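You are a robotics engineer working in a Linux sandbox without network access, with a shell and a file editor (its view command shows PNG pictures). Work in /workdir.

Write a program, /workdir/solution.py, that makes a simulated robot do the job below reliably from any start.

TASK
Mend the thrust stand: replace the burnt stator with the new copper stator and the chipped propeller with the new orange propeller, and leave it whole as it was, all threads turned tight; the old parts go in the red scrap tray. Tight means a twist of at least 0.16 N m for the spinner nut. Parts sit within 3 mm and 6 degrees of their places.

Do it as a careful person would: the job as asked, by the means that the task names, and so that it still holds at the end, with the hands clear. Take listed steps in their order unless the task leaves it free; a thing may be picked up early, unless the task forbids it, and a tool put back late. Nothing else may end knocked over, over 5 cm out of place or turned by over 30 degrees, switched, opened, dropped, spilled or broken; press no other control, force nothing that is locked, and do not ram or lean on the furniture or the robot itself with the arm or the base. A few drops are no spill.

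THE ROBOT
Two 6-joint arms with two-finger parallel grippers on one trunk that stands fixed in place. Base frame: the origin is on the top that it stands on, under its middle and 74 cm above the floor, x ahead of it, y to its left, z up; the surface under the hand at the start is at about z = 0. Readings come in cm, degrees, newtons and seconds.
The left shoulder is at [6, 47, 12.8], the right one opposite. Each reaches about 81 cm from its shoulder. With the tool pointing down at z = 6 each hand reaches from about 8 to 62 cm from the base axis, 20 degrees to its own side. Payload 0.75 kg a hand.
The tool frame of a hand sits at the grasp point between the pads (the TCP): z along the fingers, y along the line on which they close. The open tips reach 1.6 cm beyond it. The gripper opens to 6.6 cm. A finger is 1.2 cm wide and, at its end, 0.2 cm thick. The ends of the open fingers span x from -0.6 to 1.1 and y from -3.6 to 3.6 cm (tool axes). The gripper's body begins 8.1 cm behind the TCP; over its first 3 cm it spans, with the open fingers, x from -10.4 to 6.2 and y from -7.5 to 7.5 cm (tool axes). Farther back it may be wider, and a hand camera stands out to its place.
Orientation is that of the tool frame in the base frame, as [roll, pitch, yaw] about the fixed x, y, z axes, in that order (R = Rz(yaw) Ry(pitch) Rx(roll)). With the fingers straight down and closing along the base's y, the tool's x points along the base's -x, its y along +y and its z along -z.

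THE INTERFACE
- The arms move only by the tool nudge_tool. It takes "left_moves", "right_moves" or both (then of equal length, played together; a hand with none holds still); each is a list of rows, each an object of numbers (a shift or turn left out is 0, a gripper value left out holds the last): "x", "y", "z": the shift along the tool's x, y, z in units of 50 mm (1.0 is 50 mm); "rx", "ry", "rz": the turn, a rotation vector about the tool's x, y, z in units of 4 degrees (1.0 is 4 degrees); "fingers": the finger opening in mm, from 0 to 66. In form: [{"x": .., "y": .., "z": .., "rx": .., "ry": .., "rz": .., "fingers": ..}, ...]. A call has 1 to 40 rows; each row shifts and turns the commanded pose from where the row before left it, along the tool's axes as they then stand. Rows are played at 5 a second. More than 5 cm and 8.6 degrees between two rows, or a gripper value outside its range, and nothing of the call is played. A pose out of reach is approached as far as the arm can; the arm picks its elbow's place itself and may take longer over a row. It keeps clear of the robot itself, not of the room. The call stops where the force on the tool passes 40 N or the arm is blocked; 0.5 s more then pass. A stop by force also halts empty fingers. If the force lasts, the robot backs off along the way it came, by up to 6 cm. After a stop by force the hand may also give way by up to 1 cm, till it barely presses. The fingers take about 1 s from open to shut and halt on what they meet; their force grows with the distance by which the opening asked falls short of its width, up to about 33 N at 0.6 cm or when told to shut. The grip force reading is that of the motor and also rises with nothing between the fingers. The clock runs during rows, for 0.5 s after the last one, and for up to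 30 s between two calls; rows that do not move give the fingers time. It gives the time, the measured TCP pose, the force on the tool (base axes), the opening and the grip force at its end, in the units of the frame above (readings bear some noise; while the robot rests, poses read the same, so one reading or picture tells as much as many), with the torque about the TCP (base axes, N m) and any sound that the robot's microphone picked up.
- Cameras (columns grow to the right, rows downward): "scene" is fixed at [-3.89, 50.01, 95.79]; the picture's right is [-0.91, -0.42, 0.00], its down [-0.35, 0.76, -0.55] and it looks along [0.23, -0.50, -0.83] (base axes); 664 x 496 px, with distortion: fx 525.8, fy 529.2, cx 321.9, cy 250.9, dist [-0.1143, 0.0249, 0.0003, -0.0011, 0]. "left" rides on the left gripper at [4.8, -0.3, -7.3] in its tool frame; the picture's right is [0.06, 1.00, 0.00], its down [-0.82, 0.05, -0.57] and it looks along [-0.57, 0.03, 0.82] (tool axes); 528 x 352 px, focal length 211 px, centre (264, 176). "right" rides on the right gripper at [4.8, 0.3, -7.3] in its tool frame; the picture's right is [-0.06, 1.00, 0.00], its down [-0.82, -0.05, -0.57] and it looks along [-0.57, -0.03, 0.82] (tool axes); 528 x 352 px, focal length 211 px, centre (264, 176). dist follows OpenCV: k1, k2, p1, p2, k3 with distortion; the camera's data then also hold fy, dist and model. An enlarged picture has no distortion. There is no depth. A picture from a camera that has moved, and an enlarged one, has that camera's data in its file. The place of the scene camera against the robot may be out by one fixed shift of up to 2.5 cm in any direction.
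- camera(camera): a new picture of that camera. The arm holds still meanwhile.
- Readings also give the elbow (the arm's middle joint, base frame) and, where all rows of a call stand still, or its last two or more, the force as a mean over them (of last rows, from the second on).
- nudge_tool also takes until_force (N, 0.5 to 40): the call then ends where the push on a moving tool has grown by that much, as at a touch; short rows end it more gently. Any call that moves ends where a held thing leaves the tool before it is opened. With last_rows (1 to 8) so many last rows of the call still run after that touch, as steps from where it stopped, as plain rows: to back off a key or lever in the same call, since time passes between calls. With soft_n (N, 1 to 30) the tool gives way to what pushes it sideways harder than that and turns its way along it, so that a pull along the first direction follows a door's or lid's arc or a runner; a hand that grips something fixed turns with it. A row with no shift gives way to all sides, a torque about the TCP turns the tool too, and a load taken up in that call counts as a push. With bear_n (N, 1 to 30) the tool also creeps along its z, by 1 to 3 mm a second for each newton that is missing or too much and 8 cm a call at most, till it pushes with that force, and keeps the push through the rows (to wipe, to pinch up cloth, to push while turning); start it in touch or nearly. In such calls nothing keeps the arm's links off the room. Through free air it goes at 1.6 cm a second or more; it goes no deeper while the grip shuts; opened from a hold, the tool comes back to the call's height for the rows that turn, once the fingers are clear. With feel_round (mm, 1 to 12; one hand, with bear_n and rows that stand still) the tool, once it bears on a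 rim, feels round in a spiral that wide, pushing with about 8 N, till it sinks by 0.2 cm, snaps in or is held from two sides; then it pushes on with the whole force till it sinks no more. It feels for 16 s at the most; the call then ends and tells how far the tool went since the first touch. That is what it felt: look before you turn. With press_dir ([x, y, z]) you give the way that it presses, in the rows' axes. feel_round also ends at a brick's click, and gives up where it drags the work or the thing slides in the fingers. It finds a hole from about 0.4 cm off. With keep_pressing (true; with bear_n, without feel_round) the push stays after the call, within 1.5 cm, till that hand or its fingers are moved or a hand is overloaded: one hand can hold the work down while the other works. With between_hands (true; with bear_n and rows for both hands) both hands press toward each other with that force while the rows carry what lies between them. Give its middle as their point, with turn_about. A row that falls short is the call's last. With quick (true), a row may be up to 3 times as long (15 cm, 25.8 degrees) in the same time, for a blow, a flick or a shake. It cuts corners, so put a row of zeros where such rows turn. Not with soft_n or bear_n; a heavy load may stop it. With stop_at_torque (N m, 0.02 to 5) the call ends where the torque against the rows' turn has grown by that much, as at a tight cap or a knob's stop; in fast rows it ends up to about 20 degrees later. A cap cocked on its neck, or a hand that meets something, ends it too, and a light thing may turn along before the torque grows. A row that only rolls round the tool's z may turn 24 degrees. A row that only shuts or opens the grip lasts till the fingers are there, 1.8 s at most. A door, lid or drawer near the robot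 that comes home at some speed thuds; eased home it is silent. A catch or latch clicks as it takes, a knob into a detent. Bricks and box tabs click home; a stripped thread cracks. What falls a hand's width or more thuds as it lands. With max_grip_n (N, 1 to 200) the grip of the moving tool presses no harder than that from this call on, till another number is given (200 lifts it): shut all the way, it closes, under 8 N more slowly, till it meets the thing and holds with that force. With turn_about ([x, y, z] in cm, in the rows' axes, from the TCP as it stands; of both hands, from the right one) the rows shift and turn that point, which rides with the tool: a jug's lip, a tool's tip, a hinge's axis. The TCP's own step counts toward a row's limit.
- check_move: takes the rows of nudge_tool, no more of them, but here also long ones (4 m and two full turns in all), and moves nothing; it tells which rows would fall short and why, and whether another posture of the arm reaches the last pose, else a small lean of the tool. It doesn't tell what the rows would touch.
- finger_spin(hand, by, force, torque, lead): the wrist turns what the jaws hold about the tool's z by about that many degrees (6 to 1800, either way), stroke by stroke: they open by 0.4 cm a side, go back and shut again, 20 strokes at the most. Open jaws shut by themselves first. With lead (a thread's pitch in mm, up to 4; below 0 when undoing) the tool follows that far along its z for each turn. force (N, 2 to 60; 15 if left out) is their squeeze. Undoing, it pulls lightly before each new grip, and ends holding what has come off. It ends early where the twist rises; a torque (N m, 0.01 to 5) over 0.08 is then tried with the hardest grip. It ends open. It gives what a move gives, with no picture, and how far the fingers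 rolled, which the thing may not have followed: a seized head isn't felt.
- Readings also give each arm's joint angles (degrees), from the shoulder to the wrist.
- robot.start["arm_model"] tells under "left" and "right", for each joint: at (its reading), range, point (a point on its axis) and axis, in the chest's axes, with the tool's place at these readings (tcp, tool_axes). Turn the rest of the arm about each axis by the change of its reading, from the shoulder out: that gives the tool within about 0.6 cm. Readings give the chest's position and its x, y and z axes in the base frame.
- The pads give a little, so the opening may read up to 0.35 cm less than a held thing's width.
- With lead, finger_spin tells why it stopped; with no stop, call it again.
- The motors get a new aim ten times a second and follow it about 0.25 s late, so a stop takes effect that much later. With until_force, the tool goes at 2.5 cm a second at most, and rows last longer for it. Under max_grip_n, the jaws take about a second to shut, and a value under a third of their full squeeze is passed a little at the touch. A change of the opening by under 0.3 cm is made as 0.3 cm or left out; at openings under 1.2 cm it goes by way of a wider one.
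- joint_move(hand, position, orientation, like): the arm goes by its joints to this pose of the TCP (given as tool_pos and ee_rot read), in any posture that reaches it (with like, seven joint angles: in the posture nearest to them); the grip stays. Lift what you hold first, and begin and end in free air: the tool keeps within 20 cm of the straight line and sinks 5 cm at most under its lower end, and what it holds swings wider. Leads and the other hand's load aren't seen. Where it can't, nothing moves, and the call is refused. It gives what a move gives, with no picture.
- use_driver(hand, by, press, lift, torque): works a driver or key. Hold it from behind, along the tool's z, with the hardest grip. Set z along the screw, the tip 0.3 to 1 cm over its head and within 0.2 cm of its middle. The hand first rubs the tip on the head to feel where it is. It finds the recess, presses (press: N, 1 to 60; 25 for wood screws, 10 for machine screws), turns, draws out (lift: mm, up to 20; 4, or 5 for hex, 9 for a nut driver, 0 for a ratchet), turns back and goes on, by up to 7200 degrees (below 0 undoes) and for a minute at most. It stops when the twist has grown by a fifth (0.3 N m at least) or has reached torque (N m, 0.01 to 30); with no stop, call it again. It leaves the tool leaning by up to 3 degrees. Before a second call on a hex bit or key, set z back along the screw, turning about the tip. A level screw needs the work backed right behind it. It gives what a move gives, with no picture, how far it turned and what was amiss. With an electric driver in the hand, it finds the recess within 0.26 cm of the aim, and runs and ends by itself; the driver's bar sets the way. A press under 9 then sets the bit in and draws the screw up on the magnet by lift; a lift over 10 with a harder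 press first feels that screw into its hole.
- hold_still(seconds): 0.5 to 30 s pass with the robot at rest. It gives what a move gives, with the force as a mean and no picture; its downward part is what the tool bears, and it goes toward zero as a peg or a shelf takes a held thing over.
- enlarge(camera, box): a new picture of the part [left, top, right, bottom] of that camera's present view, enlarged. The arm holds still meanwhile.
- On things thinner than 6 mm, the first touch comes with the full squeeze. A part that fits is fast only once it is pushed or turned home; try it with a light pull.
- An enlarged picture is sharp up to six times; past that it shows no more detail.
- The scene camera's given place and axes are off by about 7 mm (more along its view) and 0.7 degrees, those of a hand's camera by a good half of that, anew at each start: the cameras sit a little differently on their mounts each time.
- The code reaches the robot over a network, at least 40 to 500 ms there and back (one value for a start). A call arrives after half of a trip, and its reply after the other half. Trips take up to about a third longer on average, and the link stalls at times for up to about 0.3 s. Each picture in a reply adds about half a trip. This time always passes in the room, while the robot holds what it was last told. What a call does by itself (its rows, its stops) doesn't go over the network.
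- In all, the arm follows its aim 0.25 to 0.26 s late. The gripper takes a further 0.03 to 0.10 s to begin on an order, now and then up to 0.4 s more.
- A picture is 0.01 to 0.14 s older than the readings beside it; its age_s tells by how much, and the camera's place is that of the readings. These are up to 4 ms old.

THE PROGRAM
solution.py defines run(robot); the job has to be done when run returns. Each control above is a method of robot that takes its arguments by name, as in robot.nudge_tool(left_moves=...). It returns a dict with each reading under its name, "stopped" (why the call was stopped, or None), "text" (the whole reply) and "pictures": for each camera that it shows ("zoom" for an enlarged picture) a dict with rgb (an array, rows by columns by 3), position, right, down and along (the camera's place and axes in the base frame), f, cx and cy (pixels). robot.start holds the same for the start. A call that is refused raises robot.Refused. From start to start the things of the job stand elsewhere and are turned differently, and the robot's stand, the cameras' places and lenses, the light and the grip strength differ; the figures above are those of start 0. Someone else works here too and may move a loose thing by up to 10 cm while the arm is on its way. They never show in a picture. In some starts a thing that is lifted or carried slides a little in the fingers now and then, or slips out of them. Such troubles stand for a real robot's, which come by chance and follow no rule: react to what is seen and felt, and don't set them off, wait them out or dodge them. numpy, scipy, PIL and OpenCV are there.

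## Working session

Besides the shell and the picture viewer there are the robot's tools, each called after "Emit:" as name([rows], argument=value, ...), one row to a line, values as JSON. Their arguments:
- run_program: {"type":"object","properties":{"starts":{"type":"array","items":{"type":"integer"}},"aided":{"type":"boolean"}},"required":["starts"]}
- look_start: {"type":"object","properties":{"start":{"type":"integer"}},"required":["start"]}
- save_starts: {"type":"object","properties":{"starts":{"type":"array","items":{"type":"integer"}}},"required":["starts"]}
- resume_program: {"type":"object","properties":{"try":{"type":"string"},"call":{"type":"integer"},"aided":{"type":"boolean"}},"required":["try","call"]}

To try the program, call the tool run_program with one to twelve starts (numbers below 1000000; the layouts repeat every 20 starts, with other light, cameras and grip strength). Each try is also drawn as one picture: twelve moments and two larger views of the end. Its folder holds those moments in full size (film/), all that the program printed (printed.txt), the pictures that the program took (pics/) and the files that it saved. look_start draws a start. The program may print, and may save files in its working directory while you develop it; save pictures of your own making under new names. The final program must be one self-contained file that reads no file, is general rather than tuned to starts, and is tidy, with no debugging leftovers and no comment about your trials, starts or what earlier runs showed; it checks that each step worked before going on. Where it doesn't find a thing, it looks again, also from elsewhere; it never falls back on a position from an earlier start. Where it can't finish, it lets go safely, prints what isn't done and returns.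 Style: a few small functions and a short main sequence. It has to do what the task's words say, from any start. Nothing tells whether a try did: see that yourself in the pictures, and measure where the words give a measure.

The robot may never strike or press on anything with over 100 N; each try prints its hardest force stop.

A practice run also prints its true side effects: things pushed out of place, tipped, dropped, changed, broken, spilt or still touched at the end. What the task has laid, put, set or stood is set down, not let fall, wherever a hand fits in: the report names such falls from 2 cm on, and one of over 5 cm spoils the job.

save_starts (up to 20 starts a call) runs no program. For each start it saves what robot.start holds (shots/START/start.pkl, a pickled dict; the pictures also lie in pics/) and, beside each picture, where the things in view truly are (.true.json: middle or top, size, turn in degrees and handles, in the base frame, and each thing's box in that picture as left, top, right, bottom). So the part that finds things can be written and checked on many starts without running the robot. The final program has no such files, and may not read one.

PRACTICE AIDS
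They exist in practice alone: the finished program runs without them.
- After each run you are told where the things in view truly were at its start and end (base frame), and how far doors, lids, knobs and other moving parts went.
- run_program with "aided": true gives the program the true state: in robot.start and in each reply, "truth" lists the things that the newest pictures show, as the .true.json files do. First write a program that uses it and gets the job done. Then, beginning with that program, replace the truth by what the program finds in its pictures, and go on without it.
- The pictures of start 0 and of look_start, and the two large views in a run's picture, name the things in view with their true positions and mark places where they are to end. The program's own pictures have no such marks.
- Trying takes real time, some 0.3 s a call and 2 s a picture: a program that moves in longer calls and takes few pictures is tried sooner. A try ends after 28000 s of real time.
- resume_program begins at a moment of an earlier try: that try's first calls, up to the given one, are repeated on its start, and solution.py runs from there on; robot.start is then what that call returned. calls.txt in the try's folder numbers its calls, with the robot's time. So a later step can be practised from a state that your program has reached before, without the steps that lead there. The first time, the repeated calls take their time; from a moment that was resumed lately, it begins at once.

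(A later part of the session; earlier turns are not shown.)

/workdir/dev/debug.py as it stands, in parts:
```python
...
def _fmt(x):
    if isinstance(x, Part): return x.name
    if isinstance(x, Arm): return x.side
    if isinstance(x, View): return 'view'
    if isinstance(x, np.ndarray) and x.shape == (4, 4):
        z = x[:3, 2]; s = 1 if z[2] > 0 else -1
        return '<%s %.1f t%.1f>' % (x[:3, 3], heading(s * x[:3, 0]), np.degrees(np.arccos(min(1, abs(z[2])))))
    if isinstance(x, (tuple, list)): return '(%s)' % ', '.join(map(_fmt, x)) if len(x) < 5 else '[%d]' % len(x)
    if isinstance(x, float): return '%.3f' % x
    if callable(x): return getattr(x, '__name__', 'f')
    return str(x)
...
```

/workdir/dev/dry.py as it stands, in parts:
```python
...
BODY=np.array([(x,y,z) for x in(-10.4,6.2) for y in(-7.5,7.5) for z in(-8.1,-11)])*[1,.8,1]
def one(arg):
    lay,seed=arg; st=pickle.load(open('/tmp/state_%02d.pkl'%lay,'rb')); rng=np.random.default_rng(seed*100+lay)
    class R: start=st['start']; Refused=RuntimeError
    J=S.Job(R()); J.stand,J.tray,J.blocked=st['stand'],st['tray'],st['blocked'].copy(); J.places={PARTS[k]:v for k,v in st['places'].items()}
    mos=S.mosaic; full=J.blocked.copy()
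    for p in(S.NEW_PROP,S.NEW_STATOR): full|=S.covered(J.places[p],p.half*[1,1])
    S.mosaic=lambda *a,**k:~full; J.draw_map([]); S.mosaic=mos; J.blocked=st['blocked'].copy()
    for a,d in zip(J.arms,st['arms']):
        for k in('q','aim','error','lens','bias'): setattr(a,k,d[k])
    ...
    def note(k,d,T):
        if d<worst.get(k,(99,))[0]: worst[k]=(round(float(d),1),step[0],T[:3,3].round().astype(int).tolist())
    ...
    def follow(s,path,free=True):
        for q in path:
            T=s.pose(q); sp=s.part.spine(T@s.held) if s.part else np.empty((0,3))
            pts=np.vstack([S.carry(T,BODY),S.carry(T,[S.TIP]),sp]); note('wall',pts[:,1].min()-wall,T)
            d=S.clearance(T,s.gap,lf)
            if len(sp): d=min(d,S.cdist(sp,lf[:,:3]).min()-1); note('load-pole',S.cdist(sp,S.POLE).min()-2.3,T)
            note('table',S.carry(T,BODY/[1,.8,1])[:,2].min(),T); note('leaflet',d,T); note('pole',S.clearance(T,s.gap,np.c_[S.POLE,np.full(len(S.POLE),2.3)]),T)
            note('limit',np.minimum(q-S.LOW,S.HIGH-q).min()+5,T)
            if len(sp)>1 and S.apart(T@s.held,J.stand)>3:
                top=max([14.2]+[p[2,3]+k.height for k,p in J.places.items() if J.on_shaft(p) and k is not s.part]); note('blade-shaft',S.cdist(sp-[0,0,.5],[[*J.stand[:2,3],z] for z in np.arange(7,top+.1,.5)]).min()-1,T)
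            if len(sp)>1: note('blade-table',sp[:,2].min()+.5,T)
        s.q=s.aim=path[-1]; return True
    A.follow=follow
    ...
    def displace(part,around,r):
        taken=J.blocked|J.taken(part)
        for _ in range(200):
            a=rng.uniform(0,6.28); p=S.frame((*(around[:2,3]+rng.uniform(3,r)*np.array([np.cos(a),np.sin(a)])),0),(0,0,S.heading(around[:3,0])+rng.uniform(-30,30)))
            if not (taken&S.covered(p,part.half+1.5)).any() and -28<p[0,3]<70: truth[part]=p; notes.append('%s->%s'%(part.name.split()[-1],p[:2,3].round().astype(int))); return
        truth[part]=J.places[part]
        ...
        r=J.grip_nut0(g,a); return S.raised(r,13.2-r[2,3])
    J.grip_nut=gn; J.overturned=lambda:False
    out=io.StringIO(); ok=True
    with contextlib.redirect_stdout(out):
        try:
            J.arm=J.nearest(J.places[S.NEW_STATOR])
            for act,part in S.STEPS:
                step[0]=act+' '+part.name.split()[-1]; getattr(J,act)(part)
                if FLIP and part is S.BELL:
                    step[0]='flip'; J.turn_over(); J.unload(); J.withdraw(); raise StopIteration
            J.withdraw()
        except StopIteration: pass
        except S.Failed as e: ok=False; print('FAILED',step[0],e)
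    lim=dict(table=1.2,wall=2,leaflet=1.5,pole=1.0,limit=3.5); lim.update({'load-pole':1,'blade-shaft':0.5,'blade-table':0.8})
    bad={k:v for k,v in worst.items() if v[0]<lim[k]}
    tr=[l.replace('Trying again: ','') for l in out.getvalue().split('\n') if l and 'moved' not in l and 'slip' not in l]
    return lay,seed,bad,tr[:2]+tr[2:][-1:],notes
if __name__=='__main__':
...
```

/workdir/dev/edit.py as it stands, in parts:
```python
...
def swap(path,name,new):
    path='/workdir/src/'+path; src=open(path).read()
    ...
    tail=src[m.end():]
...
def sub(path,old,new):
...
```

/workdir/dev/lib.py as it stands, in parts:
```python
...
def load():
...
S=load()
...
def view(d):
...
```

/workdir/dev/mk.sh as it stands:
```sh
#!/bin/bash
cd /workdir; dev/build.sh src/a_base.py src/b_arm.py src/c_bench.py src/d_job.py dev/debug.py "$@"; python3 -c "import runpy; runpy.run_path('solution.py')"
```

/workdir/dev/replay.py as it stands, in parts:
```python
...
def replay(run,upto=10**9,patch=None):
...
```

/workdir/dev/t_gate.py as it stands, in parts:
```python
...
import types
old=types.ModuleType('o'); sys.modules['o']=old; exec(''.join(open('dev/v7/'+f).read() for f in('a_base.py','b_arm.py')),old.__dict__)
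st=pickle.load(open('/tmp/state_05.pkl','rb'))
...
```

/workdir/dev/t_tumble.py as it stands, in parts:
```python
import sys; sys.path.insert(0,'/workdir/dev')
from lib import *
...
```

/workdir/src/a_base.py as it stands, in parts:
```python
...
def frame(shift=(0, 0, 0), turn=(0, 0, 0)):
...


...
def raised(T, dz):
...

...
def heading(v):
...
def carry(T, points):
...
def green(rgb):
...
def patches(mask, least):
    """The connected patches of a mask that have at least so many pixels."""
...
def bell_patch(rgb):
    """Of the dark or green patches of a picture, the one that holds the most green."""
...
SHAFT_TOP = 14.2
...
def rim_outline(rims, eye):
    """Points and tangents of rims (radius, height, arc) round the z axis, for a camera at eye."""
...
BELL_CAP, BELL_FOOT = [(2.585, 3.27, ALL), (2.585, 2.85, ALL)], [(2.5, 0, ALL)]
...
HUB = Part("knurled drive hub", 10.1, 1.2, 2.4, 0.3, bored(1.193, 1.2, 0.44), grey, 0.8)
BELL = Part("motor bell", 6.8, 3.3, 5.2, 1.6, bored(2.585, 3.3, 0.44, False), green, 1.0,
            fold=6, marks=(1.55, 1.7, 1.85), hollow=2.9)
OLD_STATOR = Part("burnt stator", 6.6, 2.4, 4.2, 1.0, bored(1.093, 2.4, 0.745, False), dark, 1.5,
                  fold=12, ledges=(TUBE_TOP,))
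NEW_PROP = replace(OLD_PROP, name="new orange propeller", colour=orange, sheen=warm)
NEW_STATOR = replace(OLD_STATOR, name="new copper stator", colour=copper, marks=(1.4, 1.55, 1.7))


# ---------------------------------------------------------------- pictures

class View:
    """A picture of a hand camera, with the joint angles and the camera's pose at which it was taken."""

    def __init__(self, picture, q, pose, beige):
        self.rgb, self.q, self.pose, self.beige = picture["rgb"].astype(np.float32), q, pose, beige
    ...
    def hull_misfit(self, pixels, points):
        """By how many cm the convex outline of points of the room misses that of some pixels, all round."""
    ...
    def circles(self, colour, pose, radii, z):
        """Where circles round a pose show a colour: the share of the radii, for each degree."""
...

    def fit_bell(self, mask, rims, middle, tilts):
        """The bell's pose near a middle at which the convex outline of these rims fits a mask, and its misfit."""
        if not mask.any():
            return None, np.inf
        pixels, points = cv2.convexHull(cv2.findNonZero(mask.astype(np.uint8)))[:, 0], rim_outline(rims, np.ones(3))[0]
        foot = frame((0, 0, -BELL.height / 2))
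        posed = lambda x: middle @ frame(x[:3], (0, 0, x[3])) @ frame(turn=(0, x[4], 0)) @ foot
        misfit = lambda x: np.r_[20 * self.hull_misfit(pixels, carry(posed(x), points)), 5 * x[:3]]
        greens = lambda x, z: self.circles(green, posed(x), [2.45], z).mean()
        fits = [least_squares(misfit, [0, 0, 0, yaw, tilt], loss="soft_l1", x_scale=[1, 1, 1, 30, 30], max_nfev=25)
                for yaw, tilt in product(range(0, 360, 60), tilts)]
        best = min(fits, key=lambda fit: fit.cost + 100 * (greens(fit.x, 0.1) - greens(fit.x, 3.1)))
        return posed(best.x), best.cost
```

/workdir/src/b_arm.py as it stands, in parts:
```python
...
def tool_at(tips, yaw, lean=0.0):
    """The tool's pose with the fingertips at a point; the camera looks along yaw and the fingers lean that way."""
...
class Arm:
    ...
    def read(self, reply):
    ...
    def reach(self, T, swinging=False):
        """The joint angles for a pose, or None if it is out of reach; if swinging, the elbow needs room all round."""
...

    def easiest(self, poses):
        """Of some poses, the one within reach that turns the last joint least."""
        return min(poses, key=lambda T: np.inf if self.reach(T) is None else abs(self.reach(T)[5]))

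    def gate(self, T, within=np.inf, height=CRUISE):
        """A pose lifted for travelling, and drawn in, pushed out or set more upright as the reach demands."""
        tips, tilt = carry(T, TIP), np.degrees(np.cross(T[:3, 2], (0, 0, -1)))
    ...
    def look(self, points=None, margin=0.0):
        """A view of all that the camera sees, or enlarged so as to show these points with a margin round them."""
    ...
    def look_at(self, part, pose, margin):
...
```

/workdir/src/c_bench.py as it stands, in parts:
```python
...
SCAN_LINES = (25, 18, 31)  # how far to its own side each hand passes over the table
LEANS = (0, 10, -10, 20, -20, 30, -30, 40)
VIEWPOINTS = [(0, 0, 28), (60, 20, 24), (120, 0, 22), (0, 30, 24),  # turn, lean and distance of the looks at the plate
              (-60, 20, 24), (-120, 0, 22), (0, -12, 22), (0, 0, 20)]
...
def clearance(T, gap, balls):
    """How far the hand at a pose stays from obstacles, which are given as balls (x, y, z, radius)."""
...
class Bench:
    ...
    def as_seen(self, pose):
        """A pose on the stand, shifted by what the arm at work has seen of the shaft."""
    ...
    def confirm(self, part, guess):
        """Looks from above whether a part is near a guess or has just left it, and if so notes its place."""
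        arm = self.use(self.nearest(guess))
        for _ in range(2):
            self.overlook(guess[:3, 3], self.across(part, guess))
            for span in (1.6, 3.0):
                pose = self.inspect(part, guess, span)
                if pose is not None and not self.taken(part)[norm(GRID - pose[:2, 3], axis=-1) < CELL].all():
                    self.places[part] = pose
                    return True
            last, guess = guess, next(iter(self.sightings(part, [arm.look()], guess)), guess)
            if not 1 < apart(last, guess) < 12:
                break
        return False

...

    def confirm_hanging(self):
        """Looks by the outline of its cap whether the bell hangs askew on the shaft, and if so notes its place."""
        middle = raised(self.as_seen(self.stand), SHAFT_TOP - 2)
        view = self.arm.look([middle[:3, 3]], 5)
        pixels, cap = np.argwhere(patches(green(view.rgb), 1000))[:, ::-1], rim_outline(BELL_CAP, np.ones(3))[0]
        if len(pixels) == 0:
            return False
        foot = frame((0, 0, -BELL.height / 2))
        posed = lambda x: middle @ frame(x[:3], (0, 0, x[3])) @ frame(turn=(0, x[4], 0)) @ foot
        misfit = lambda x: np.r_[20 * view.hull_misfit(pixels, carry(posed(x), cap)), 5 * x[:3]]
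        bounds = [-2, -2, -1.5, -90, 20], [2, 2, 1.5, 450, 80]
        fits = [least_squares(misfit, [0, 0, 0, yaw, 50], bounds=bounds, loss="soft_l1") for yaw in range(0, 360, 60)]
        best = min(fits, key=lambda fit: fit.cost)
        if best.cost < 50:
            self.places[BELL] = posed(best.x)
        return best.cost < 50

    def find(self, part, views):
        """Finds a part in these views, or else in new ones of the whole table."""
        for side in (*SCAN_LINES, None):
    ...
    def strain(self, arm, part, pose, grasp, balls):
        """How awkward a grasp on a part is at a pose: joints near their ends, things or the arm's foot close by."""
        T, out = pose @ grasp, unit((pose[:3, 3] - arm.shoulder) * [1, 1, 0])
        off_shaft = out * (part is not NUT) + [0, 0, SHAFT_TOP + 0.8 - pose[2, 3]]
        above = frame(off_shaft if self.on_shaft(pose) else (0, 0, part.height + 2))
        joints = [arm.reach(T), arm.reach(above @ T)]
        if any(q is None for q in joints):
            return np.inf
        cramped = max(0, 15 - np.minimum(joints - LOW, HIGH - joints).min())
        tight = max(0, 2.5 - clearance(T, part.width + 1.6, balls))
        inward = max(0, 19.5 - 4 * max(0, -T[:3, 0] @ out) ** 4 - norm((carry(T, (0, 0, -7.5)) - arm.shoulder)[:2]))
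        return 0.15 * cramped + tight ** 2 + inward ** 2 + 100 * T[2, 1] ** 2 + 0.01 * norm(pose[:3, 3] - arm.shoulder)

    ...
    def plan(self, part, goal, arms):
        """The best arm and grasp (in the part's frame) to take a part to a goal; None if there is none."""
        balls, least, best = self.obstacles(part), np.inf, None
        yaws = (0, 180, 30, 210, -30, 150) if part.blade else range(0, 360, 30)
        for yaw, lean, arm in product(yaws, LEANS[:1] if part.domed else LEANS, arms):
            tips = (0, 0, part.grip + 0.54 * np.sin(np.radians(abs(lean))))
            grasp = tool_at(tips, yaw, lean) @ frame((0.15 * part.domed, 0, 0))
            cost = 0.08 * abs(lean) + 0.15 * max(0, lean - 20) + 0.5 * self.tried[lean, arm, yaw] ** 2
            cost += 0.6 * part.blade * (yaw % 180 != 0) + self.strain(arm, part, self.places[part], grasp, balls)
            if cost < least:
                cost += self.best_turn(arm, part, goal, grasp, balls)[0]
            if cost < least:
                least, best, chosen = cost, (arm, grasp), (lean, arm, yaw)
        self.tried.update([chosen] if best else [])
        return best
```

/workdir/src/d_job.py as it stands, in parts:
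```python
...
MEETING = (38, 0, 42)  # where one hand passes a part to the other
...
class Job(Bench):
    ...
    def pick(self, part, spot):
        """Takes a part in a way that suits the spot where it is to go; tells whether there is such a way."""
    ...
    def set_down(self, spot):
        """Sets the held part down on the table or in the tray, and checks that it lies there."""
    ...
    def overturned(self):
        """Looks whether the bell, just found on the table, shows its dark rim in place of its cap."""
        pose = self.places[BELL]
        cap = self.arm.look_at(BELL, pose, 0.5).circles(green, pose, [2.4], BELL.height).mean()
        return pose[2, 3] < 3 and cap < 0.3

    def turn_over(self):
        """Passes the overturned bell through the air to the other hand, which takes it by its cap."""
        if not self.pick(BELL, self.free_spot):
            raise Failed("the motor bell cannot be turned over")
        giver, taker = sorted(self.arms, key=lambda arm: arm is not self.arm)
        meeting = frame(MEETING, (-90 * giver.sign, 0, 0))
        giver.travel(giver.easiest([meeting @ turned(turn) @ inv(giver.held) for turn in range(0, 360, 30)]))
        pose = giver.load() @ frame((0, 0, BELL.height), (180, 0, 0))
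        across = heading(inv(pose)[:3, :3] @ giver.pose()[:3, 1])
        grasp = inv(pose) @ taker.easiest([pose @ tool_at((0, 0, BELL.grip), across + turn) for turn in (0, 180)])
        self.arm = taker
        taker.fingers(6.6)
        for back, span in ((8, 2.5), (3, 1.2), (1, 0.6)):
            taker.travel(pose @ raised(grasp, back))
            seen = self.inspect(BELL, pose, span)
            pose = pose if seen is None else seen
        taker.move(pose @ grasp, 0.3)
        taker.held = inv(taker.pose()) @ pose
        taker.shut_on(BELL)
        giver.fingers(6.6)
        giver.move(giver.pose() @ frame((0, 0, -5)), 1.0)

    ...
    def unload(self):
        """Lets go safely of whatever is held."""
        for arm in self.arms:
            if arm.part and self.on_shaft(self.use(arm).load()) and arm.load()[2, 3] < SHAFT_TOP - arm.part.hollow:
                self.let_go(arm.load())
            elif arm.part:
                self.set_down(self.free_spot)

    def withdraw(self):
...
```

```bash
cd /workdir; python3 - <<'E'
import sys; sys.path.insert(0,'/workdir/dev')
from edit import *
swap('a_base.py','fit_bell','''
    def fit_bell(self, mask, rims, point, leeway, tilts):
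        """The bell's pose at which the convex outline of some of its rims fits a mask, and how badly it does.

        It is sought over a point that is as high as its lowest one, give or take the leeway."""
        if not mask.any():
            return None, np.inf
        pixels, points = cv2.convexHull(cv2.findNonZero(mask.astype(np.uint8)))[:, 0], rim_outline(rims, np.ones(3))[0]
        posed = lambda x: resting_bell(point + x[:3] * [1, 1, leeway], *x[3:])
        misfit = lambda x: np.r_[20 * self.hull_misfit(pixels, carry(posed(x), points)), 5 * x[:3]]
        greens = lambda x, z: self.circles(green, posed(x), [2.45], z).mean()
        fits = [least_squares(misfit, [0, 0, 0, yaw, tilt], loss="soft_l1", x_scale=[1, 1, 1, 30, 30], max_nfev=25)
                for yaw, tilt in product(range(0, 360, 60), tilts)]
        best = min(fits, key=lambda fit: fit.cost + 100 * (greens(fit.x, 0.1) - greens(fit.x, 3.1)))
        return posed(best.x), best.cost
''')
sub('a_base.py','''NEW_STATOR = replace(OLD_STATOR, name="new copper stator", colour=copper, marks=(1.4, 1.55, 1.7))
''','''NEW_STATOR = replace(OLD_STATOR, name="new copper stator", colour=copper, marks=(1.4, 1.55, 1.7))
FLIP = frame((0, 0, BELL.height), (180, 0, 0))  # swaps the bell's cap and its open end


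def resting_bell(point, yaw, tilt):
    """The pose of a tilted bell that has its middle over a point and reaches down to that."""
    pose = frame(point, (0, 0, yaw)) @ frame(turn=(0, tilt, 0)) @ frame((0, 0, -BELL.height / 2))
    return raised(pose, abs(pose[2, [0, 2]]) @ [BELL.width / 2, BELL.height / 2])
''')
swap('c_bench.py','confirm_hanging','''
    def confirm_hanging(self):
        """Looks by the outline of its cap whether the bell hangs askew on the shaft, and if so notes its place."""
        point = carry(self.as_seen(self.stand), (0, 0, SHAFT_TOP - 5))
        view = self.arm.look([point + [0, 0, 3]], 5)
        pose, misfit = view.fit_bell(patches(green(view.rgb), 1000), BELL_CAP, point, 1.0, [50])
        sure = misfit < 50 and 0.15 < pose[2, 2] < 0.95 and abs(pose[2, 3] - point[2]) < 4
        if sure:
            self.places[BELL] = pose
        return sure

    def confirm_tumbled(self, guess):
        """Looks whether the bell lies askew near a guess, and if so notes its place, flipped if the cap is not up."""
        view = self.arm.look_at(BELL, guess, 3.5)
        pose, misfit = view.fit_bell(bell_patch(view.rgb), BELL_CAP + BELL_FOOT, guess[:3, 3], 0.1, [25, 90, 155])
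        if misfit < 150:
            self.places[BELL] = pose if pose[2, 2] > 0.5 else pose @ FLIP
        return misfit < 150
''')
sub('c_bench.py','''                    return True
            last, guess = guess,''','''                    return True
            if part is BELL and self.confirm_tumbled(guess):
                return True
            last, guess = guess,''')
sub('c_bench.py','''        if any(q is None for q in joints):
            return np.inf''','''        if any(q is None for q in joints) or T[2, 2] > -0.3:
            return np.inf''')
sub('c_bench.py','''        for yaw, lean, arm in product(yaws, LEANS[:1] if part.domed else LEANS, arms):
            tips = (0, 0, part.grip + 0.54 * np.sin(np.radians(abs(lean))))
            grasp = tool_at(tips, yaw, lean) @ frame((0.15 * part.domed, 0, 0))
''','''        leans = SIDEWAYS if goal[2, 2] < 0.5 else LEANS[:1] if part.domed else LEANS
        for yaw, lean, arm in product(yaws, leans, arms):
            tips = (0, 0, part.grip + 0.54 * np.sin(np.radians(abs(lean))))
            grasp = tool_at(tips, yaw, lean) @ frame((0.15 * part.domed, 0, 0.9 * (lean in SIDEWAYS)))
''')
sub('c_bench.py','''LEANS = (0, 10, -10, 20, -20, 30, -30, 40)
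''','''LEANS, SIDEWAYS = (0, 10, -10, 20, -20, 30, -30, 40), (65, -65, 80, -80, 90, -90)  # of the fingers on a part
''')
sub('d_job.py','''        return pose[2, 3] < 3 and cap < 0.3''','''        return pose[2, 3] < 5 and cap < 0.3''')
sub('d_job.py','''        if not self.pick(BELL, self.free_spot):''','''        if not self.pick(BELL, self.places.get):''')
sub('d_job.py','''giver.load() @ frame((0, 0, BELL.height), (180, 0, 0))''','''giver.load() @ FLIP''')
sub('d_job.py','''            elif arm.part:
                self.set_down(self.free_spot)''','''            elif arm.part:
                self.set_down(self.free_spot if arm.held[2, 2] < -0.5 else self.places.get)''')
E
sed -i 's/pose,cost=v.fit_bell(.*/pose,cost=v.fit_bell(m,rims,guess*[1,1,0],0.1,(25,90,155))/' dev/t_tumble.py; python3 dev/t_tumble.py
cat > dev/t_hang.py <<'E'
import sys; sys.path.insert(0,'/workdir/dev')
from lib import *
from replay import replay
import re,os
if not os.path.exists('/tmp/hang.pkl'):
    out=[]
    for run in '022_start13 022_start15 022_start16 022_start6 022_start9 023_start14 023_start18 023_start9 028_start196 028_start191 028_start194 028_start188 028_start190'.split():
        ks=[(int(l.split()[0]),l) for l in open('/workdir/runs/%s/out.txt'%run) if 'confirm_hanging' in l][:4]
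        if not ks: continue
        g,J=replay(run,ks[-1][0])
        for k,l in ks:
            v=J.allviews.get(k)
            if v is None: continue
            arm=[a for a in J.arms if a.side==v.side][0]
            out.append((run,k,dict(rgb=v.rgb.astype(np.uint8),pose=v.pose,f=v.f,centre=v.centre),J.seen[arm],l[l.index('->'):][:50],v.truth.get('motor bell')))
    pickle.dump(out,open('/tmp/hang.pkl','wb'))
for run,k,d,stand,l,t in pickle.load(open('/tmp/hang.pkl','rb')):
    v=view(d); point=S.carry(stand,(0,0,9.2))
    pose,cost=v.fit_bell(S.patches(S.green(v.rgb),1000),S.BELL_CAP,point,1.0,[50])
    print(run,k,l,'| new cost %.0f'%cost,'' if pose is None else '%s %.1f t%.1f'%(S.carry(pose,(0,0,1.65)),S.heading(pose[:3,0]),np.degrees(np.arccos(pose[2,2]))),'| truth',t['centre'],t['tilt'])
E
time python3 dev/t_hang.py
```

```text
191 278 cost 31 [ 5.89 24.56  2.63] tilt 94 dir 113 | truth [6.5, 24.5, 2.6] 90 -157.0 0.9s
191 279 cost 40 [ 5.92 24.56  2.67] tilt 95 dir 113 | truth [6.5, 24.5, 2.6] 90 -157.0 0.8s
191 312 cost 44 [ 5.9  24.58  2.67] tilt 94 dir 113 | truth [6.5, 24.5, 2.6] 90 -157.0 0.6s
191 344 cost 38 [ 5.88 24.57  2.65] tilt 94 dir 113 | truth [6.5, 24.5, 2.6] 90 -157.0 0.5s
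194 280 cost 15 [  6.8  -14.01   1.98] tilt 8 dir 161 | truth [7.4, -14.0, 1.7] 0 -90.0 0.5s
194 405 cost 46 [ 17.18 -20.44   2.62] tilt 154 dir 179 | truth [17.8, -20.5, 2.6] 155 -103.0 0.5s
194 406 cost 55 [ 17.24 -20.49   2.73] tilt 150 dir 167 | truth [17.8, -20.5, 2.6] 155 -103.0 0.5s
194 439 cost 42 [ 17.12 -20.48   2.66] tilt 153 dir 171 | truth [17.8, -20.5, 2.6] 155 -103.0 0.5s
198 283 cost 49 [  5.41 -19.56   2.08] tilt 10 dir 165 | truth [6.0, -19.6, 1.7] 0 -75.0 0.5s
198 405 cost 120 [ 17.5  -20.58   2.69] tilt 93 dir -100 | truth [18.3, -21.1, 2.5] 90 -7.0 0.5s
198 440 cost 44 [ 17.62 -20.65   2.62] tilt 92 dir -96 | truth [18.3, -21.1, 2.5] 90 -7.0 0.5s
198 475 cost 119 [ 17.46 -20.56   2.75] tilt 95 dir -99 | truth [18.3, -21.1, 2.5] 90 -7.0 0.7s
199 272 cost 20 [ 45.65 -18.13   1.64] tilt 0 dir -64 | truth [45.0, -17.4, 1.7] 0 -89.0 0.6s
199 452 cost 57 [55.82 51.68  2.21] tilt 93 dir 174 | truth [54.6, 52.3, 2.6] 90 85.0 0.4s
199 456 cost 56 [55.81 51.64  2.29] tilt 93 dir 174 | truth [54.6, 52.3, 2.6] 90 85.0 0.4s
199 490 cost 57 [55.85 51.69  2.13] tilt 93 dir 175 | truth [54.6, 52.3, 2.6] 90 85.0 0.5s
183 310 cost 37 [5.74 8.51 2.19] tilt 167 dir -28 | truth [5.2, 8.5, 1.7] 180 -140.0 0.5s
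183 351 cost 15 [-3.95 11.75  2.09] tilt 169 dir -97 | truth [-4.3, 11.8, 1.7] 180 -149.0 0.5s
172 324 cost 5 [13.52  6.95  2.01] tilt 172 dir -63 | truth [14.7, 7.4, 1.7] 180 106.0 0.5s
185 318 cost 23 [16.35 -3.16  2.14] tilt 168 dir 5 | truth [17.3, -3.1, 1.8] 180 -83.0 0.5s
193 269 cost 8 [14.64 11.64  1.77] tilt 3 dir 91 | truth [14.0, 11.6, 1.7] 0 -112.0 0.5s
193 393 cost 26 [13.9  -6.17  2.  ] tilt 172 dir -9 | truth [13.1, -6.2, 1.7] 180 42.0 0.4s
022_start13 253 -> True <[ 36.14   2.37  11.77] 17.7 t50.4> truth  | new cost 4 [ 36.10   2.41  11.92] 17.8 t50.4 | truth [35.5, 2.2, 12.1] 51
022_start15 392 -> True <[27.87 -6.78 11.85] 148.3 t50.7> truth {' | new cost 6 [27.87 -6.80 11.94] 148.6 t50.9 | truth [29.4, -7.7, 12.1] 52
022_start16 261 -> True <[29.87 -2.13 11.25] 28.1 t61.3> truth {'n | new cost 8 [30.11 -1.99 11.70] 24.5 t50.2 | truth [30.5, -2.8, 12.1] 51
022_start16 271 -> True <[29.85 -2.13 11.29] 27.5 t60.8> truth {'n | new cost 7 [30.11 -1.97 11.70] 23.8 t49.6 | truth [30.5, -2.8, 12.1] 51
022_start16 281 -> True <[29.91 -2.07 11.14] 27.1 t61.3> truth {'n | new cost 9 [30.13 -1.96 11.67] 24.2 t50.3 | truth [30.5, -2.8, 12.1] 51
022_start16 291 -> True <[29.86 -2.10 11.19] 27.5 t61.2> truth {'n | new cost 8 [30.12 -1.96 11.61] 24.2 t49.7 | truth [30.5, -2.8, 12.1] 51
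022_start6 395 -> True <[ 32.54   3.07  11.80] 45.4 t49.8> truth  | new cost 5 [ 32.52   3.07  11.88] 45.7 t49.8 | truth [30.4, 2.4, 12.1] 51
022_start9 246 -> True <[30.16 -7.91 11.35] 52.1 t58.6> truth {'n | new cost 10 [30.31 -7.83 11.60] 53.4 t51.1 | truth [30.3, -7.5, 12.0] 51
022_start9 256 -> True <[30.20 -7.88 11.32] 52.2 t58.2> truth {'n | new cost 14 [30.31 -7.84 11.57] 53.7 t52.0 | truth [30.3, -7.5, 12.0] 51
022_start9 266 -> True <[30.19 -7.91 11.38] 52.2 t58.5> truth {'n | new cost 10 [30.31 -7.82 11.63] 53.3 t51.4 | truth [30.3, -7.5, 12.0] 51
022_start9 276 -> True <[30.19 -7.89 11.31] 52.3 t58.3> truth {'n | new cost 13 [30.27 -7.86 11.63] 53.8 t52.7 | truth [30.3, -7.5, 12.0] 51
023_start14 267 -> True <[28.92 -2.57 11.82] 115.1 t49.5> truth {' | new cost 6 [28.92 -2.57 11.82] 115.1 t49.5 | truth [29.6, -2.5, 12.0] 51
023_start18 266 -> True <[28.32 -7.19 11.93] 169.3 t50.6> truth {' | new cost 3 [28.32 -7.19 11.94] 169.3 t50.6 | truth [29.4, -7.9, 12.1] 51
023_start18 292 -> True <[28.35 -7.00 11.93] 161.8 t50.6> truth {' | new cost 4 [28.35 -7.01 11.94] 161.8 t50.6 | truth [29.5, -7.7, 12.1] 51
023_start9 248 -> True <[30.13 -7.88 11.86] 83.7 t54.4> truth {'n | new cost 22 [30.13 -7.88 11.87] 83.7 t54.4 | truth [30.1, -7.4, 12.1] 51
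028_start196 462 -> True <[29.04 -2.23 11.86] 149.8 t50.3> truth {' | new cost 6 [29.04 -2.23 11.86] 149.8 t50.2 | truth [29.5, -2.7, 12.1] 51
real	5m55.833s
user	6m0.623s
sys	0m12.299s
```

```bash
cd /workdir; python3 - <<'E'
import sys; sys.path.insert(0,'/workdir/dev')
from edit import *
swap('a_base.py','fit_bell','''
    def fit_bell(self, mask, rims, point, leeway, tilts):
        """The bell's pose at which the convex outline of some of its rims fits a mask, and how badly it does.

        It is sought near these tilts and over a point that is as high as its lowest one, give or take the leeway."""
        if not mask.any():
            return None, np.inf
        pixels, points = cv2.convexHull(cv2.findNonZero(mask.astype(np.uint8)))[:, 0], rim_outline(rims, np.ones(3))[0]
        posed = lambda x: resting_bell(point + x[:3], *x[3:])
        misfit = lambda x: np.r_[20 * self.hull_misfit(pixels, carry(posed(x), points)), 5 * x[:3]]
        greens = lambda x, z: self.circles(green, posed(x), [2.45], z).mean()
        bounds = [-2.5, -2.5, -leeway, -90, min(tilts) - 30], [2.5, 2.5, leeway, 450, max(tilts) + 30]
        fits = [least_squares(misfit, [0, 0, 0, yaw, tilt], bounds=bounds, loss="soft_l1")
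                for yaw, tilt in product(range(0, 360, 60), tilts)]
        best = min(fits, key=lambda fit: fit.cost + 100 * (greens(fit.x, 0.1) - greens(fit.x, 3.1)))
        return posed(best.x), best.cost
''')
sub('c_bench.py','''        pose, misfit = view.fit_bell(patches(green(view.rgb), 1000), BELL_CAP, point, 1.0, [50])
        sure = misfit < 50 and 0.15 < pose[2, 2] < 0.95 and abs(pose[2, 3] - point[2]) < 4
        if sure:
            self.places[BELL] = pose
        return sure
''','''        pose, misfit = view.fit_bell(patches(green(view.rgb), 1000), BELL_CAP, point, 1.5, [50])
        if misfit < 50:
            self.places[BELL] = pose
        return misfit < 50
''')
E
sed -i 's/point,1.0,\[50\]/point,1.5,[50]/' dev/t_hang.py; python3 dev/t_hang.py | cut -c60-; python3 dev/t_tumble.py
```

```text
 truth  | new cost 4 [36.1   2.41 11.92] 17.8 t50.4 | truth [35.5, 2.2, 12.1] 51
ruth {' | new cost 6 [27.87 -6.8  11.94] 148.6 t50.9 | truth [29.4, -7.7, 12.1] 52
uth {'n | new cost 8 [30.11 -1.99 11.7 ] 24.5 t50.2 | truth [30.5, -2.8, 12.1] 51
uth {'n | new cost 7 [30.11 -1.97 11.7 ] 23.8 t49.6 | truth [30.5, -2.8, 12.1] 51
uth {'n | new cost 9 [30.13 -1.96 11.67] 24.2 t50.3 | truth [30.5, -2.8, 12.1] 51
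uth {'n | new cost 8 [30.12 -1.96 11.61] 24.2 t49.7 | truth [30.5, -2.8, 12.1] 51
truth  | new cost 5 [32.52  3.07 11.88] 45.7 t49.8 | truth [30.4, 2.4, 12.1] 51
th {'n | new cost 21 [30.01 -8.27 12.26] 54.0 t80.0 | truth [30.3, -7.5, 12.0] 51
th {'n | new cost 16 [30.03 -8.24 12.15] 53.9 t80.0 | truth [30.3, -7.5, 12.0] 51
th {'n | new cost 10 [30.31 -7.82 11.63] 53.3 t51.4 | truth [30.3, -7.5, 12.0] 51
th {'n | new cost 17 [30.01 -8.24 12.18] 54.2 t80.0 | truth [30.3, -7.5, 12.0] 51
ruth {' | new cost 6 [28.92 -2.57 11.82] 115.1 t49.5 | truth [29.6, -2.5, 12.0] 51
ruth {' | new cost 3 [28.32 -7.19 11.94] 169.3 t50.6 | truth [29.4, -7.9, 12.1] 51
ruth {' | new cost 4 [28.35 -7.01 11.94] 161.8 t50.6 | truth [29.5, -7.7, 12.1] 51
th {'n | new cost 22 [30.13 -7.88 11.87] 83.7 t54.4 | truth [30.1, -7.4, 12.1] 51
truth {' | new cost 6 [29.04 -2.23 11.86] 149.8 t50.2 | truth [29.5, -2.7, 12.1] 51
191 278 cost 27 [ 5.89 24.56  2.62] tilt 94 dir 113 | truth [6.5, 24.5, 2.6] 90 -157.0 1.1s
191 279 cost 36 [ 5.91 24.55  2.62] tilt 94 dir 113 | truth [6.5, 24.5, 2.6] 90 -157.0 0.6s
191 312 cost 40 [ 5.9  24.56  2.6 ] tilt 94 dir 113 | truth [6.5, 24.5, 2.6] 90 -157.0 1.7s
191 344 cost 34 [ 5.88 24.56  2.62] tilt 94 dir 113 | truth [6.5, 24.5, 2.6] 90 -157.0 0.8s
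194 280 cost 13 [  6.81 -14.     1.92] tilt 8 dir 161 | truth [7.4, -14.0, 1.7] 0 -90.0 0.6s
194 405 cost 43 [ 17.19 -20.48   2.75] tilt 153 dir 171 | truth [17.8, -20.5, 2.6] 155 -103.0 0.8s
194 406 cost 55 [ 17.23 -20.5    2.79] tilt 151 dir 167 | truth [17.8, -20.5, 2.6] 155 -103.0 0.6s
194 439 cost 42 [ 17.11 -20.49   2.72] tilt 154 dir 171 | truth [17.8, -20.5, 2.6] 155 -103.0 0.7s
198 283 cost 47 [  5.42 -19.55   2.02] tilt 11 dir 165 | truth [6.0, -19.6, 1.7] 0 -75.0 0.8s
198 405 cost 120 [ 17.49 -20.59   2.73] tilt 94 dir -100 | truth [18.3, -21.1, 2.5] 90 -7.0 0.9s
198 440 cost 40 [ 17.63 -20.64   2.55] tilt 92 dir -96 | truth [18.3, -21.1, 2.5] 90 -7.0 0.7s
198 475 cost 113 [ 17.47 -20.44   2.93] tilt 107 dir -101 | truth [18.3, -21.1, 2.5] 90 -7.0 0.8s
199 272 cost 10 [ 45.67 -18.11   1.65] tilt 2 dir -130 | truth [45.0, -17.4, 1.7] 0 -89.0 0.7s
199 452 cost 56 [55.75 51.52  2.6 ] tilt 94 dir 174 | truth [54.6, 52.3, 2.6] 90 85.0 1.1s
199 456 cost 54 [55.75 51.5   2.61] tilt 94 dir 174 | truth [54.6, 52.3, 2.6] 90 85.0 1.3s
199 490 cost 57 [55.79 51.48  2.61] tilt 94 dir 174 | truth [54.6, 52.3, 2.6] 90 85.0 1.3s
183 310 cost 36 [5.73 8.52 2.25] tilt 168 dir -28 | truth [5.2, 8.5, 1.7] 180 -140.0 0.9s
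183 351 cost 15 [-3.98 11.74  2.05] tilt 169 dir -103 | truth [-4.3, 11.8, 1.7] 180 -149.0 0.8s
172 324 cost 4 [13.54  6.99  2.05] tilt 172 dir -55 | truth [14.7, 7.4, 1.7] 180 106.0 1.0s
185 318 cost 22 [16.35 -3.16  2.16] tilt 169 dir 6 | truth [17.3, -3.1, 1.8] 180 -83.0 1.1s
193 269 cost 17 [14.67 11.65  1.56] tilt 0 dir -162 | truth [14.0, 11.6, 1.7] 0 -112.0 1.0s
193 393 cost 26 [13.9  -6.18  2.09] tilt 172 dir -5 | truth [13.1, -6.2, 1.7] 180 42.0 0.9s
```

```bash
cd /workdir; python3 - <<'E'
import sys; sys.path.insert(0,'/workdir/dev')
from edit import *
sub('a_base.py','fit.cost + 100 * (greens(fit.x, 0.1) - greens(fit.x, 3.1)))','fit.cost + 100 * (greens(fit.x, 0.1) >= greens(fit.x, 3.1)))')
E
python3 dev/t_hang.py | cut -c68-; python3 dev/t_tumble.py
```

```text
| new cost 4 [36.1   2.41 11.92] 17.8 t50.4 | truth [35.5, 2.2, 12.1] 51
| new cost 6 [27.87 -6.8  11.94] 148.6 t50.9 | truth [29.4, -7.7, 12.1] 52
| new cost 8 [30.11 -1.99 11.7 ] 24.5 t50.2 | truth [30.5, -2.8, 12.1] 51
| new cost 7 [30.11 -1.97 11.7 ] 23.8 t49.6 | truth [30.5, -2.8, 12.1] 51
| new cost 9 [30.13 -1.96 11.67] 24.2 t50.3 | truth [30.5, -2.8, 12.1] 51
| new cost 8 [30.12 -1.96 11.61] 24.2 t49.7 | truth [30.5, -2.8, 12.1] 51
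 new cost 5 [32.52  3.07 11.88] 45.7 t49.8 | truth [30.4, 2.4, 12.1] 51
 new cost 10 [30.31 -7.83 11.6 ] 53.4 t51.1 | truth [30.3, -7.5, 12.0] 51
 new cost 14 [30.31 -7.84 11.57] 53.7 t52.0 | truth [30.3, -7.5, 12.0] 51
 new cost 10 [30.31 -7.82 11.63] 53.3 t51.4 | truth [30.3, -7.5, 12.0] 51
 new cost 13 [30.27 -7.86 11.63] 53.8 t52.7 | truth [30.3, -7.5, 12.0] 51
| new cost 6 [28.92 -2.57 11.82] 115.1 t49.5 | truth [29.6, -2.5, 12.0] 51
| new cost 3 [28.32 -7.19 11.94] 169.3 t50.6 | truth [29.4, -7.9, 12.1] 51
| new cost 4 [28.35 -7.01 11.94] 161.8 t50.6 | truth [29.5, -7.7, 12.1] 51
 new cost 22 [30.13 -7.88 11.87] 83.7 t54.4 | truth [30.1, -7.4, 12.1] 51
 | new cost 6 [29.04 -2.23 11.86] 149.8 t50.2 | truth [29.5, -2.7, 12.1] 51
191 278 cost 27 [ 5.89 24.56  2.62] tilt 94 dir 113 | truth [6.5, 24.5, 2.6] 90 -157.0 1.1s
191 279 cost 36 [ 5.91 24.55  2.62] tilt 94 dir 113 | truth [6.5, 24.5, 2.6] 90 -157.0 0.9s
191 312 cost 40 [ 5.9  24.56  2.6 ] tilt 94 dir 113 | truth [6.5, 24.5, 2.6] 90 -157.0 1.6s
191 344 cost 34 [ 5.88 24.56  2.62] tilt 94 dir 113 | truth [6.5, 24.5, 2.6] 90 -157.0 1.0s
194 280 cost 13 [  6.81 -14.     1.92] tilt 8 dir 161 | truth [7.4, -14.0, 1.7] 0 -90.0 0.8s
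194 405 cost 43 [ 17.19 -20.48   2.75] tilt 153 dir 171 | truth [17.8, -20.5, 2.6] 155 -103.0 0.8s
194 406 cost 55 [ 17.23 -20.5    2.79] tilt 151 dir 167 | truth [17.8, -20.5, 2.6] 155 -103.0 0.7s
194 439 cost 42 [ 17.11 -20.49   2.72] tilt 154 dir 171 | truth [17.8, -20.5, 2.6] 155 -103.0 0.8s
198 283 cost 47 [  5.42 -19.55   2.02] tilt 11 dir 165 | truth [6.0, -19.6, 1.7] 0 -75.0 1.0s
198 405 cost 115 [ 17.5  -20.45   2.93] tilt 106 dir -100 | truth [18.3, -21.1, 2.5] 90 -7.0 1.3s
198 440 cost 40 [ 17.63 -20.64   2.55] tilt 92 dir -96 | truth [18.3, -21.1, 2.5] 90 -7.0 1.2s
198 475 cost 113 [ 17.47 -20.44   2.93] tilt 107 dir -101 | truth [18.3, -21.1, 2.5] 90 -7.0 1.4s
199 272 cost 9 [ 45.67 -18.12   1.65] tilt 2 dir -142 | truth [45.0, -17.4, 1.7] 0 -89.0 1.1s
199 452 cost 56 [55.75 51.52  2.6 ] tilt 94 dir 174 | truth [54.6, 52.3, 2.6] 90 85.0 0.9s
199 456 cost 54 [55.75 51.5   2.61] tilt 94 dir 174 | truth [54.6, 52.3, 2.6] 90 85.0 0.7s
199 490 cost 57 [55.79 51.48  2.61] tilt 94 dir 174 | truth [54.6, 52.3, 2.6] 90 85.0 0.8s
183 310 cost 35 [5.58 8.49 2.25] tilt 168 dir -133 | truth [5.2, 8.5, 1.7] 180 -140.0 1.1s
183 351 cost 15 [-4.08 11.71  2.12] tilt 166 dir -124 | truth [-4.3, 11.8, 1.7] 180 -149.0 0.8s
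172 324 cost 4 [13.49  6.99  2.03] tilt 173 dir -68 | truth [14.7, 7.4, 1.7] 180 106.0 1.0s
185 318 cost 22 [16.35 -3.16  2.16] tilt 169 dir 6 | truth [17.3, -3.1, 1.8] 180 -83.0 0.9s
193 269 cost 5 [14.69 11.65  1.69] tilt 3 dir 125 | truth [14.0, 11.6, 1.7] 0 -112.0 0.6s
193 393 cost 26 [13.9  -6.18  2.09] tilt 172 dir -5 | truth [13.1, -6.2, 1.7] 180 42.0 0.5s
```

```bash
cd /workdir; python3 - <<'E'
s=open('dev/dry.py').read()
s=s.replace("""                if FLIP and part is S.BELL:
""","""                if FLIP=='2' and part is S.BELL:
                    for i in range(10):
                        displace(S.BELL,J.stand,28); p=truth[S.BELL][:3,3]; yaw=rng.uniform(0,360); tilt=rng.choice([90,90,90,70,120,150])
                        J.places[S.BELL]=S.resting_bell(p,yaw,tilt)@S.FLIP; step[0]='flip %s yaw %d tilt %d'%(p[:2].round(),yaw,tilt); J.tried.clear()
                        try: J.turn_over(); J.unload()
                        except S.Failed as e: print('FAILED',step[0],e); J.arms[0].part=J.arms[1].part=None
                    notes.clear(); J.withdraw(); raise StopIteration
                if FLIP and part is S.BELL:
""")
s=s.replace("""        s.q=s.aim=path[-1]; return True""","""            o=[a for a in J.arms if a is not s][0]; ob=S.carry(o.pose(),HAND); note('hands',S.clearance(T,s.gap,np.c_[ob,0*ob[:,0]]),T)
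        s.q=s.aim=path[-1]; return True""")
s=s.replace("def one(arg):","HAND=np.array([(x,y,z) for x in np.linspace(-10.4,6.2,7) for y in np.linspace(-7.5,7.5,7) for z in(-8.1,-11,-15)]+[(x*(.6+.3*u),y*(2.6+.44*u),1.65-u) for u in np.arange(0,9) for x in(-1,0,1) for y in(-1,1)])\ndef one(arg):")
s=s.replace("lim=dict(table=1.2,","lim=dict(hands=1.0,table=1.2,").replace("tr[:2]+tr[2:][-1:]","tr[:5]+tr[5:][-1:]")
open('dev/dry.py','w').write(s)
E
time FLIP=2 python3 dev/dry.py 0 1 2>&1 | cut -c1-700
```

```text
0 0 {'pole': (-2.3, 'flip [45.  6.] yaw 221 tilt 120', [40, 4, 33]), 'limit': (1.0, 'flip [43. -4.] yaw 175 tilt 90', [40, -6, 24]), 'hands': (0.0, 'flip [45.  6.] yaw 221 tilt 120', [36, 2, 42])} [] []
1 0 {'pole': (-2.3, 'flip [51.  1.] yaw 22 tilt 90', [42, -2, 32]), 'hands': (0.0, 'flip [ 46. -17.] yaw 302 tilt 70', [36, -2, 42])} [] []
2 0 {'table': (-5.1, 'flip [36. 10.] yaw 223 tilt 70', [36, -22, -3]), 'leaflet': (0.0, 'flip [36. 10.] yaw 223 tilt 70', [36, 11, 8]), 'pole': (-2.3, 'flip [36. 10.] yaw 223 tilt 70', [37, 4, 40]), 'limit': (1.0, 'flip [36. 10.] yaw 223 tilt 70', [44, 22, 32]), 'hands': (0.0, 'flip [36. 10.] yaw 223 tilt 70', [36, -22, -1])} [] []
3 0 {'pole': (-2.3, 'flip [ 21. -19.] yaw 273 tilt 90', [30, -9, 34]), 'limit': (1.0, 'flip [18.  0.] yaw 298 tilt 150', [19, 1, 22]), 'hands': (0.0, 'flip [ 21. -19.] yaw 273 tilt 90', [36, -2, 42])} [] []
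4 0 {'leaflet': (0.0, 'flip [ 24. -15.] yaw 171 tilt 70', [25, -15, 16]), 'pole': (-2.3, 'flip [ 24. -15.] yaw 171 tilt 70', [32, -7, 39]), 'hands': (0.0, 'flip [-11.  -6.] yaw 227 tilt 120', [36, -2, 42])} [] []
5 0 {'pole': (-2.3, 'flip [8. 8.] yaw 86 tilt 90', [31, -10, 42]), 'hands': (0.0, 'flip [8. 8.] yaw 86 tilt 90', [36, -2, 42])} [] []
6 0 {'leaflet': (1.4, 'flip [49. 17.] yaw 249 tilt 90', [49, 18, 3]), 'pole': (-2.3, 'flip [ 33. -14.] yaw 311 tilt 90', [35, -7, 32]), 'limit': (1.0, 'flip [49. 17.] yaw 249 tilt 90', [43, 16, 35]), 'hands': (0.0, 'flip [ 33. -14.] yaw 311 tilt 90', [36, -2, 42])} [] []
7 0 {'pole': (-2.3, 'flip [ 10. -16.] yaw 223 tilt 90', [24, -7, 34]), 'hands': (0.0, 'flip [52. 11.] yaw 325 tilt 70', [36, 2, 42])} [] []
8 0 {'table': (-4.1, 'flip [49. -7.] yaw 214 tilt 70', [49, -6, 3]), 'leaflet': (0.0, 'flip [49. -7.] yaw 214 tilt 70', [49, -6, 5]), 'pole': (-2.3, 'flip [ 41. -28.] yaw 157 tilt 90', [40, -11, 35]), 'limit': (1.0, 'flip [49.  2.] yaw 145 tilt 70', [43, -5, 33]), 'hands': (0.0, 'flip [ 41. -28.] yaw 157 tilt 90', [36, -2, 42])} [] []
9 0 {'pole': (-2.3, 'flip [16. -2.] yaw 2 tilt 90', [37, -2, 42]), 'hands': (0.0, 'flip [16. -2.] yaw 2 tilt 90', [36, -2, 42])} [] []
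10 0 {'table': (-8.9, 'flip [47. 12.] yaw 94 tilt 90', [49, 1, -12]), 'leaflet': (0.0, 'flip [47. 12.] yaw 94 tilt 90', [48, -1, 7]), 'pole': (-2.3, 'flip [ 46. -11.] yaw 101 tilt 120', [40, -6, 34]), 'limit': (1.0, 'flip [42. 12.] yaw 197 tilt 70', [40, 12, 22]), 'hands': (0.0, 'flip [ 46. -11.] yaw 101 tilt 120', [36, -2, 42])} ['FAILED flip [47. 12.] yaw 94 tilt 90 the right hand does not get down to its goal'] []
11 0 {'table': (-5.9, 'flip [ 34. -17.] yaw 294 tilt 150', [61, 42, -3]), 'leaflet': (0.0, 'flip [ 34. -17.] yaw 294 tilt 150', [47, -5, 8]), 'pole': (-2.3, 'flip [ 29. -14.] yaw 249 tilt 70', [35, -2, 35]), 'limit': (1.0, 'flip [ 34. -17.] yaw 294 tilt 150', [47, -5, 8]), 'hands': (0.0, 'flip [ 29. -14.] yaw 249 tilt 70', [36, 2, 42])} [] []
12 0 {'pole': (-2.3, 'flip [ 34. -24.] yaw 259 tilt 70', [35, -15, 31]), 'limit': (1.0, 'flip [46.  5.] yaw 13 tilt 150', [44, 6, 23]), 'hands': (0.0, 'flip [ 51. -16.] yaw 8 tilt 70', [36, -2, 42])} [] []
13 0 {'leaflet': (1.1, 'flip [49. -2.] yaw 210 tilt 90', [49, -1, 3]), 'pole': (-2.3, 'flip [49.  2.] yaw 346 tilt 90', [42, 2, 32]), 'limit': (1.0, 'flip [ 30. -19.] yaw 112 tilt 150', [24, 0, 38]), 'hands': (0.0, 'flip [ 33. -19.] yaw 246 tilt 90', [36, -2, 42])} [] []
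14 0 {'table': (-3.4, 'flip [13. 10.] yaw 276 tilt 150', [-19, 11, -3]), 'leaflet': (0.0, 'flip [ 42. -13.] yaw 240 tilt 150', [43, -13, 9]), 'pole': (-2.3, 'flip [ 41. -17.] yaw 274 tilt 90', [35, -14, 38]), 'limit': (1.0, 'flip [13. 10.] yaw 276 tilt 150', [46, 6, 7]), 'hands': (0.0, 'flip [17. 15.] yaw 296 tilt 90', [36, 2, 42])} [] []
15 0 {'pole': (-2.3, 'flip [ 20. -29.] yaw 16 tilt 90', [30, -14, 34]), 'hands': (0.0, 'flip [ 20. -29.] yaw 16 tilt 90', [36, -2, 42])} [] []
16 0 {'leaflet': (0.0, 'flip [49. 16.] yaw 193 tilt 90', [50, 16, 4]), 'pole': (-2.3, 'flip [49. -4.] yaw 142 tilt 120', [42, 0, 31]), 'limit': (1.0, 'flip [49. 16.] yaw 193 tilt 90', [45, 14, 25]), 'hands': (0.0, 'flip [49. -4.] yaw 142 tilt 120', [36, 2, 42])} [] []
17 0 {'pole': (-2.3, 'flip [18.  5.] yaw 5 tilt 70', [23, 3, 27]), 'hands': (0.0, 'flip [18.  5.] yaw 5 tilt 70', [36, 2, 42])} [] []
18 0 {'table': (-2.3, 'flip [43.  9.] yaw 125 tilt 90', [-18, 9, -2]), 'leaflet': (0.0, 'flip [43.  9.] yaw 125 tilt 90', [47, 6, 9]), 'pole': (-2.3, 'flip [43.  9.] yaw 125 tilt 90', [40, 3, 35]), 'limit': (1.0, 'flip [10.  9.] yaw 314 tilt 150', [27, 4, 36]), 'hands': (0.0, 'flip [10.  9.] yaw 314 tilt 150', [38, -1, 42])} ['FAILED flip [10.  9.] yaw 314 tilt 150 the right hand cannot reach its goal'] []
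19 0 {'table': (-1.1, 'flip [51. -9.] yaw 208 tilt 90', [51, -8, 3]), 'leaflet': (0.0, 'flip [51. -9.] yaw 208 tilt 90', [51, -8, 4]), 'pole': (-2.3, 'flip [13.  9.] yaw 21 tilt 90', [32, 9, 42]), 'limit': (1.0, 'flip [51. -9.] yaw 208 tilt 90', [45, -2, 32]), 'hands': (0.0, 'flip [13.  9.] yaw 21 tilt 90', [36, 2, 42])} [] []
20 runs
real	6m21.135s
user	11m55.513s
sys	0m7.701s
```

```bash
cd /workdir; python3 - <<'E'
import sys; sys.path.insert(0,'/workdir/dev')
from edit import *
swap('b_arm.py','easiest','''
    def easiest(self, poses):
        """Of some poses, the one within reach that points across to the other arm and turns the last joint little."""
        strain = lambda T, q: np.inf if q is None else abs(q[5]) + 500 * self.sign * T[1, 2]
        return min(poses, key=lambda T: strain(T, self.reach(T)))
''')
sub('d_job.py','''        meeting = frame(MEETING, (-90 * giver.sign, 0, 0))
''','''        slant = np.degrees(np.arccos(-giver.held[2, 2])) / 2
        meeting = raised(frame(MEETING, (-(90 + slant) * giver.sign, 0, 0)), -slant / 6)
''')
s=open('dev/dry.py').read()
s=s.replace("note('hands',S.clearance(T,s.gap,np.c_[ob,0*ob[:,0]]),T)","note('hands',S.cdist(S.carry(T,HAND),ob).min(),T)")
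s=s.replace("for i in range(10):\n                        displace","for i in range(int(os.environ.get('N',6))):\n                        displace")
open('dev/dry.py','w').write(s)
E
time FLIP=2 python3 dev/dry.py 0 1 0 1 2 3 4 5 6 7 8 9 10 11 2>&1 | cut -c1-700
```

```text
0 0 {'pole': (-2.3, 'flip [11.  4.] yaw 345 tilt 70', [10, 4, 18])} [] []
2 0 {'leaflet': (0.0, 'flip [36. 10.] yaw 223 tilt 70', [36, 11, 8]), 'limit': (1.0, 'flip [36. 10.] yaw 223 tilt 70', [44, 22, 32])} [] []
4 0 {'leaflet': (0.0, 'flip [ 24. -15.] yaw 171 tilt 70', [25, -15, 16]), 'pole': (-2.3, 'flip [-9.  9.] yaw 136 tilt 90', [-7, 13, 20])} [] []
5 0 {'pole': (-1.4, 'flip [8. 8.] yaw 86 tilt 90', [8, 7, 9]), 'limit': (2.5, 'flip [8. 8.] yaw 86 tilt 90', [38, 6, 40])} [] []
6 0 {'leaflet': (1.4, 'flip [49. 17.] yaw 249 tilt 90', [49, 18, 3])} [] []
8 0 {'table': (-4.1, 'flip [49. -7.] yaw 214 tilt 70', [49, -6, 3]), 'leaflet': (0.0, 'flip [49. -7.] yaw 214 tilt 70', [49, -6, 5])} [] []
11 0 {'table': (-5.9, 'flip [ 34. -17.] yaw 294 tilt 150', [61, 42, -3]), 'leaflet': (0.0, 'flip [ 34. -17.] yaw 294 tilt 150', [47, -5, 8]), 'limit': (1.0, 'flip [ 34. -17.] yaw 294 tilt 150', [47, -5, 8])} [] []
12 runs
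real	3m7.847s
user	5m20.480s
sys	0m5.991s
```

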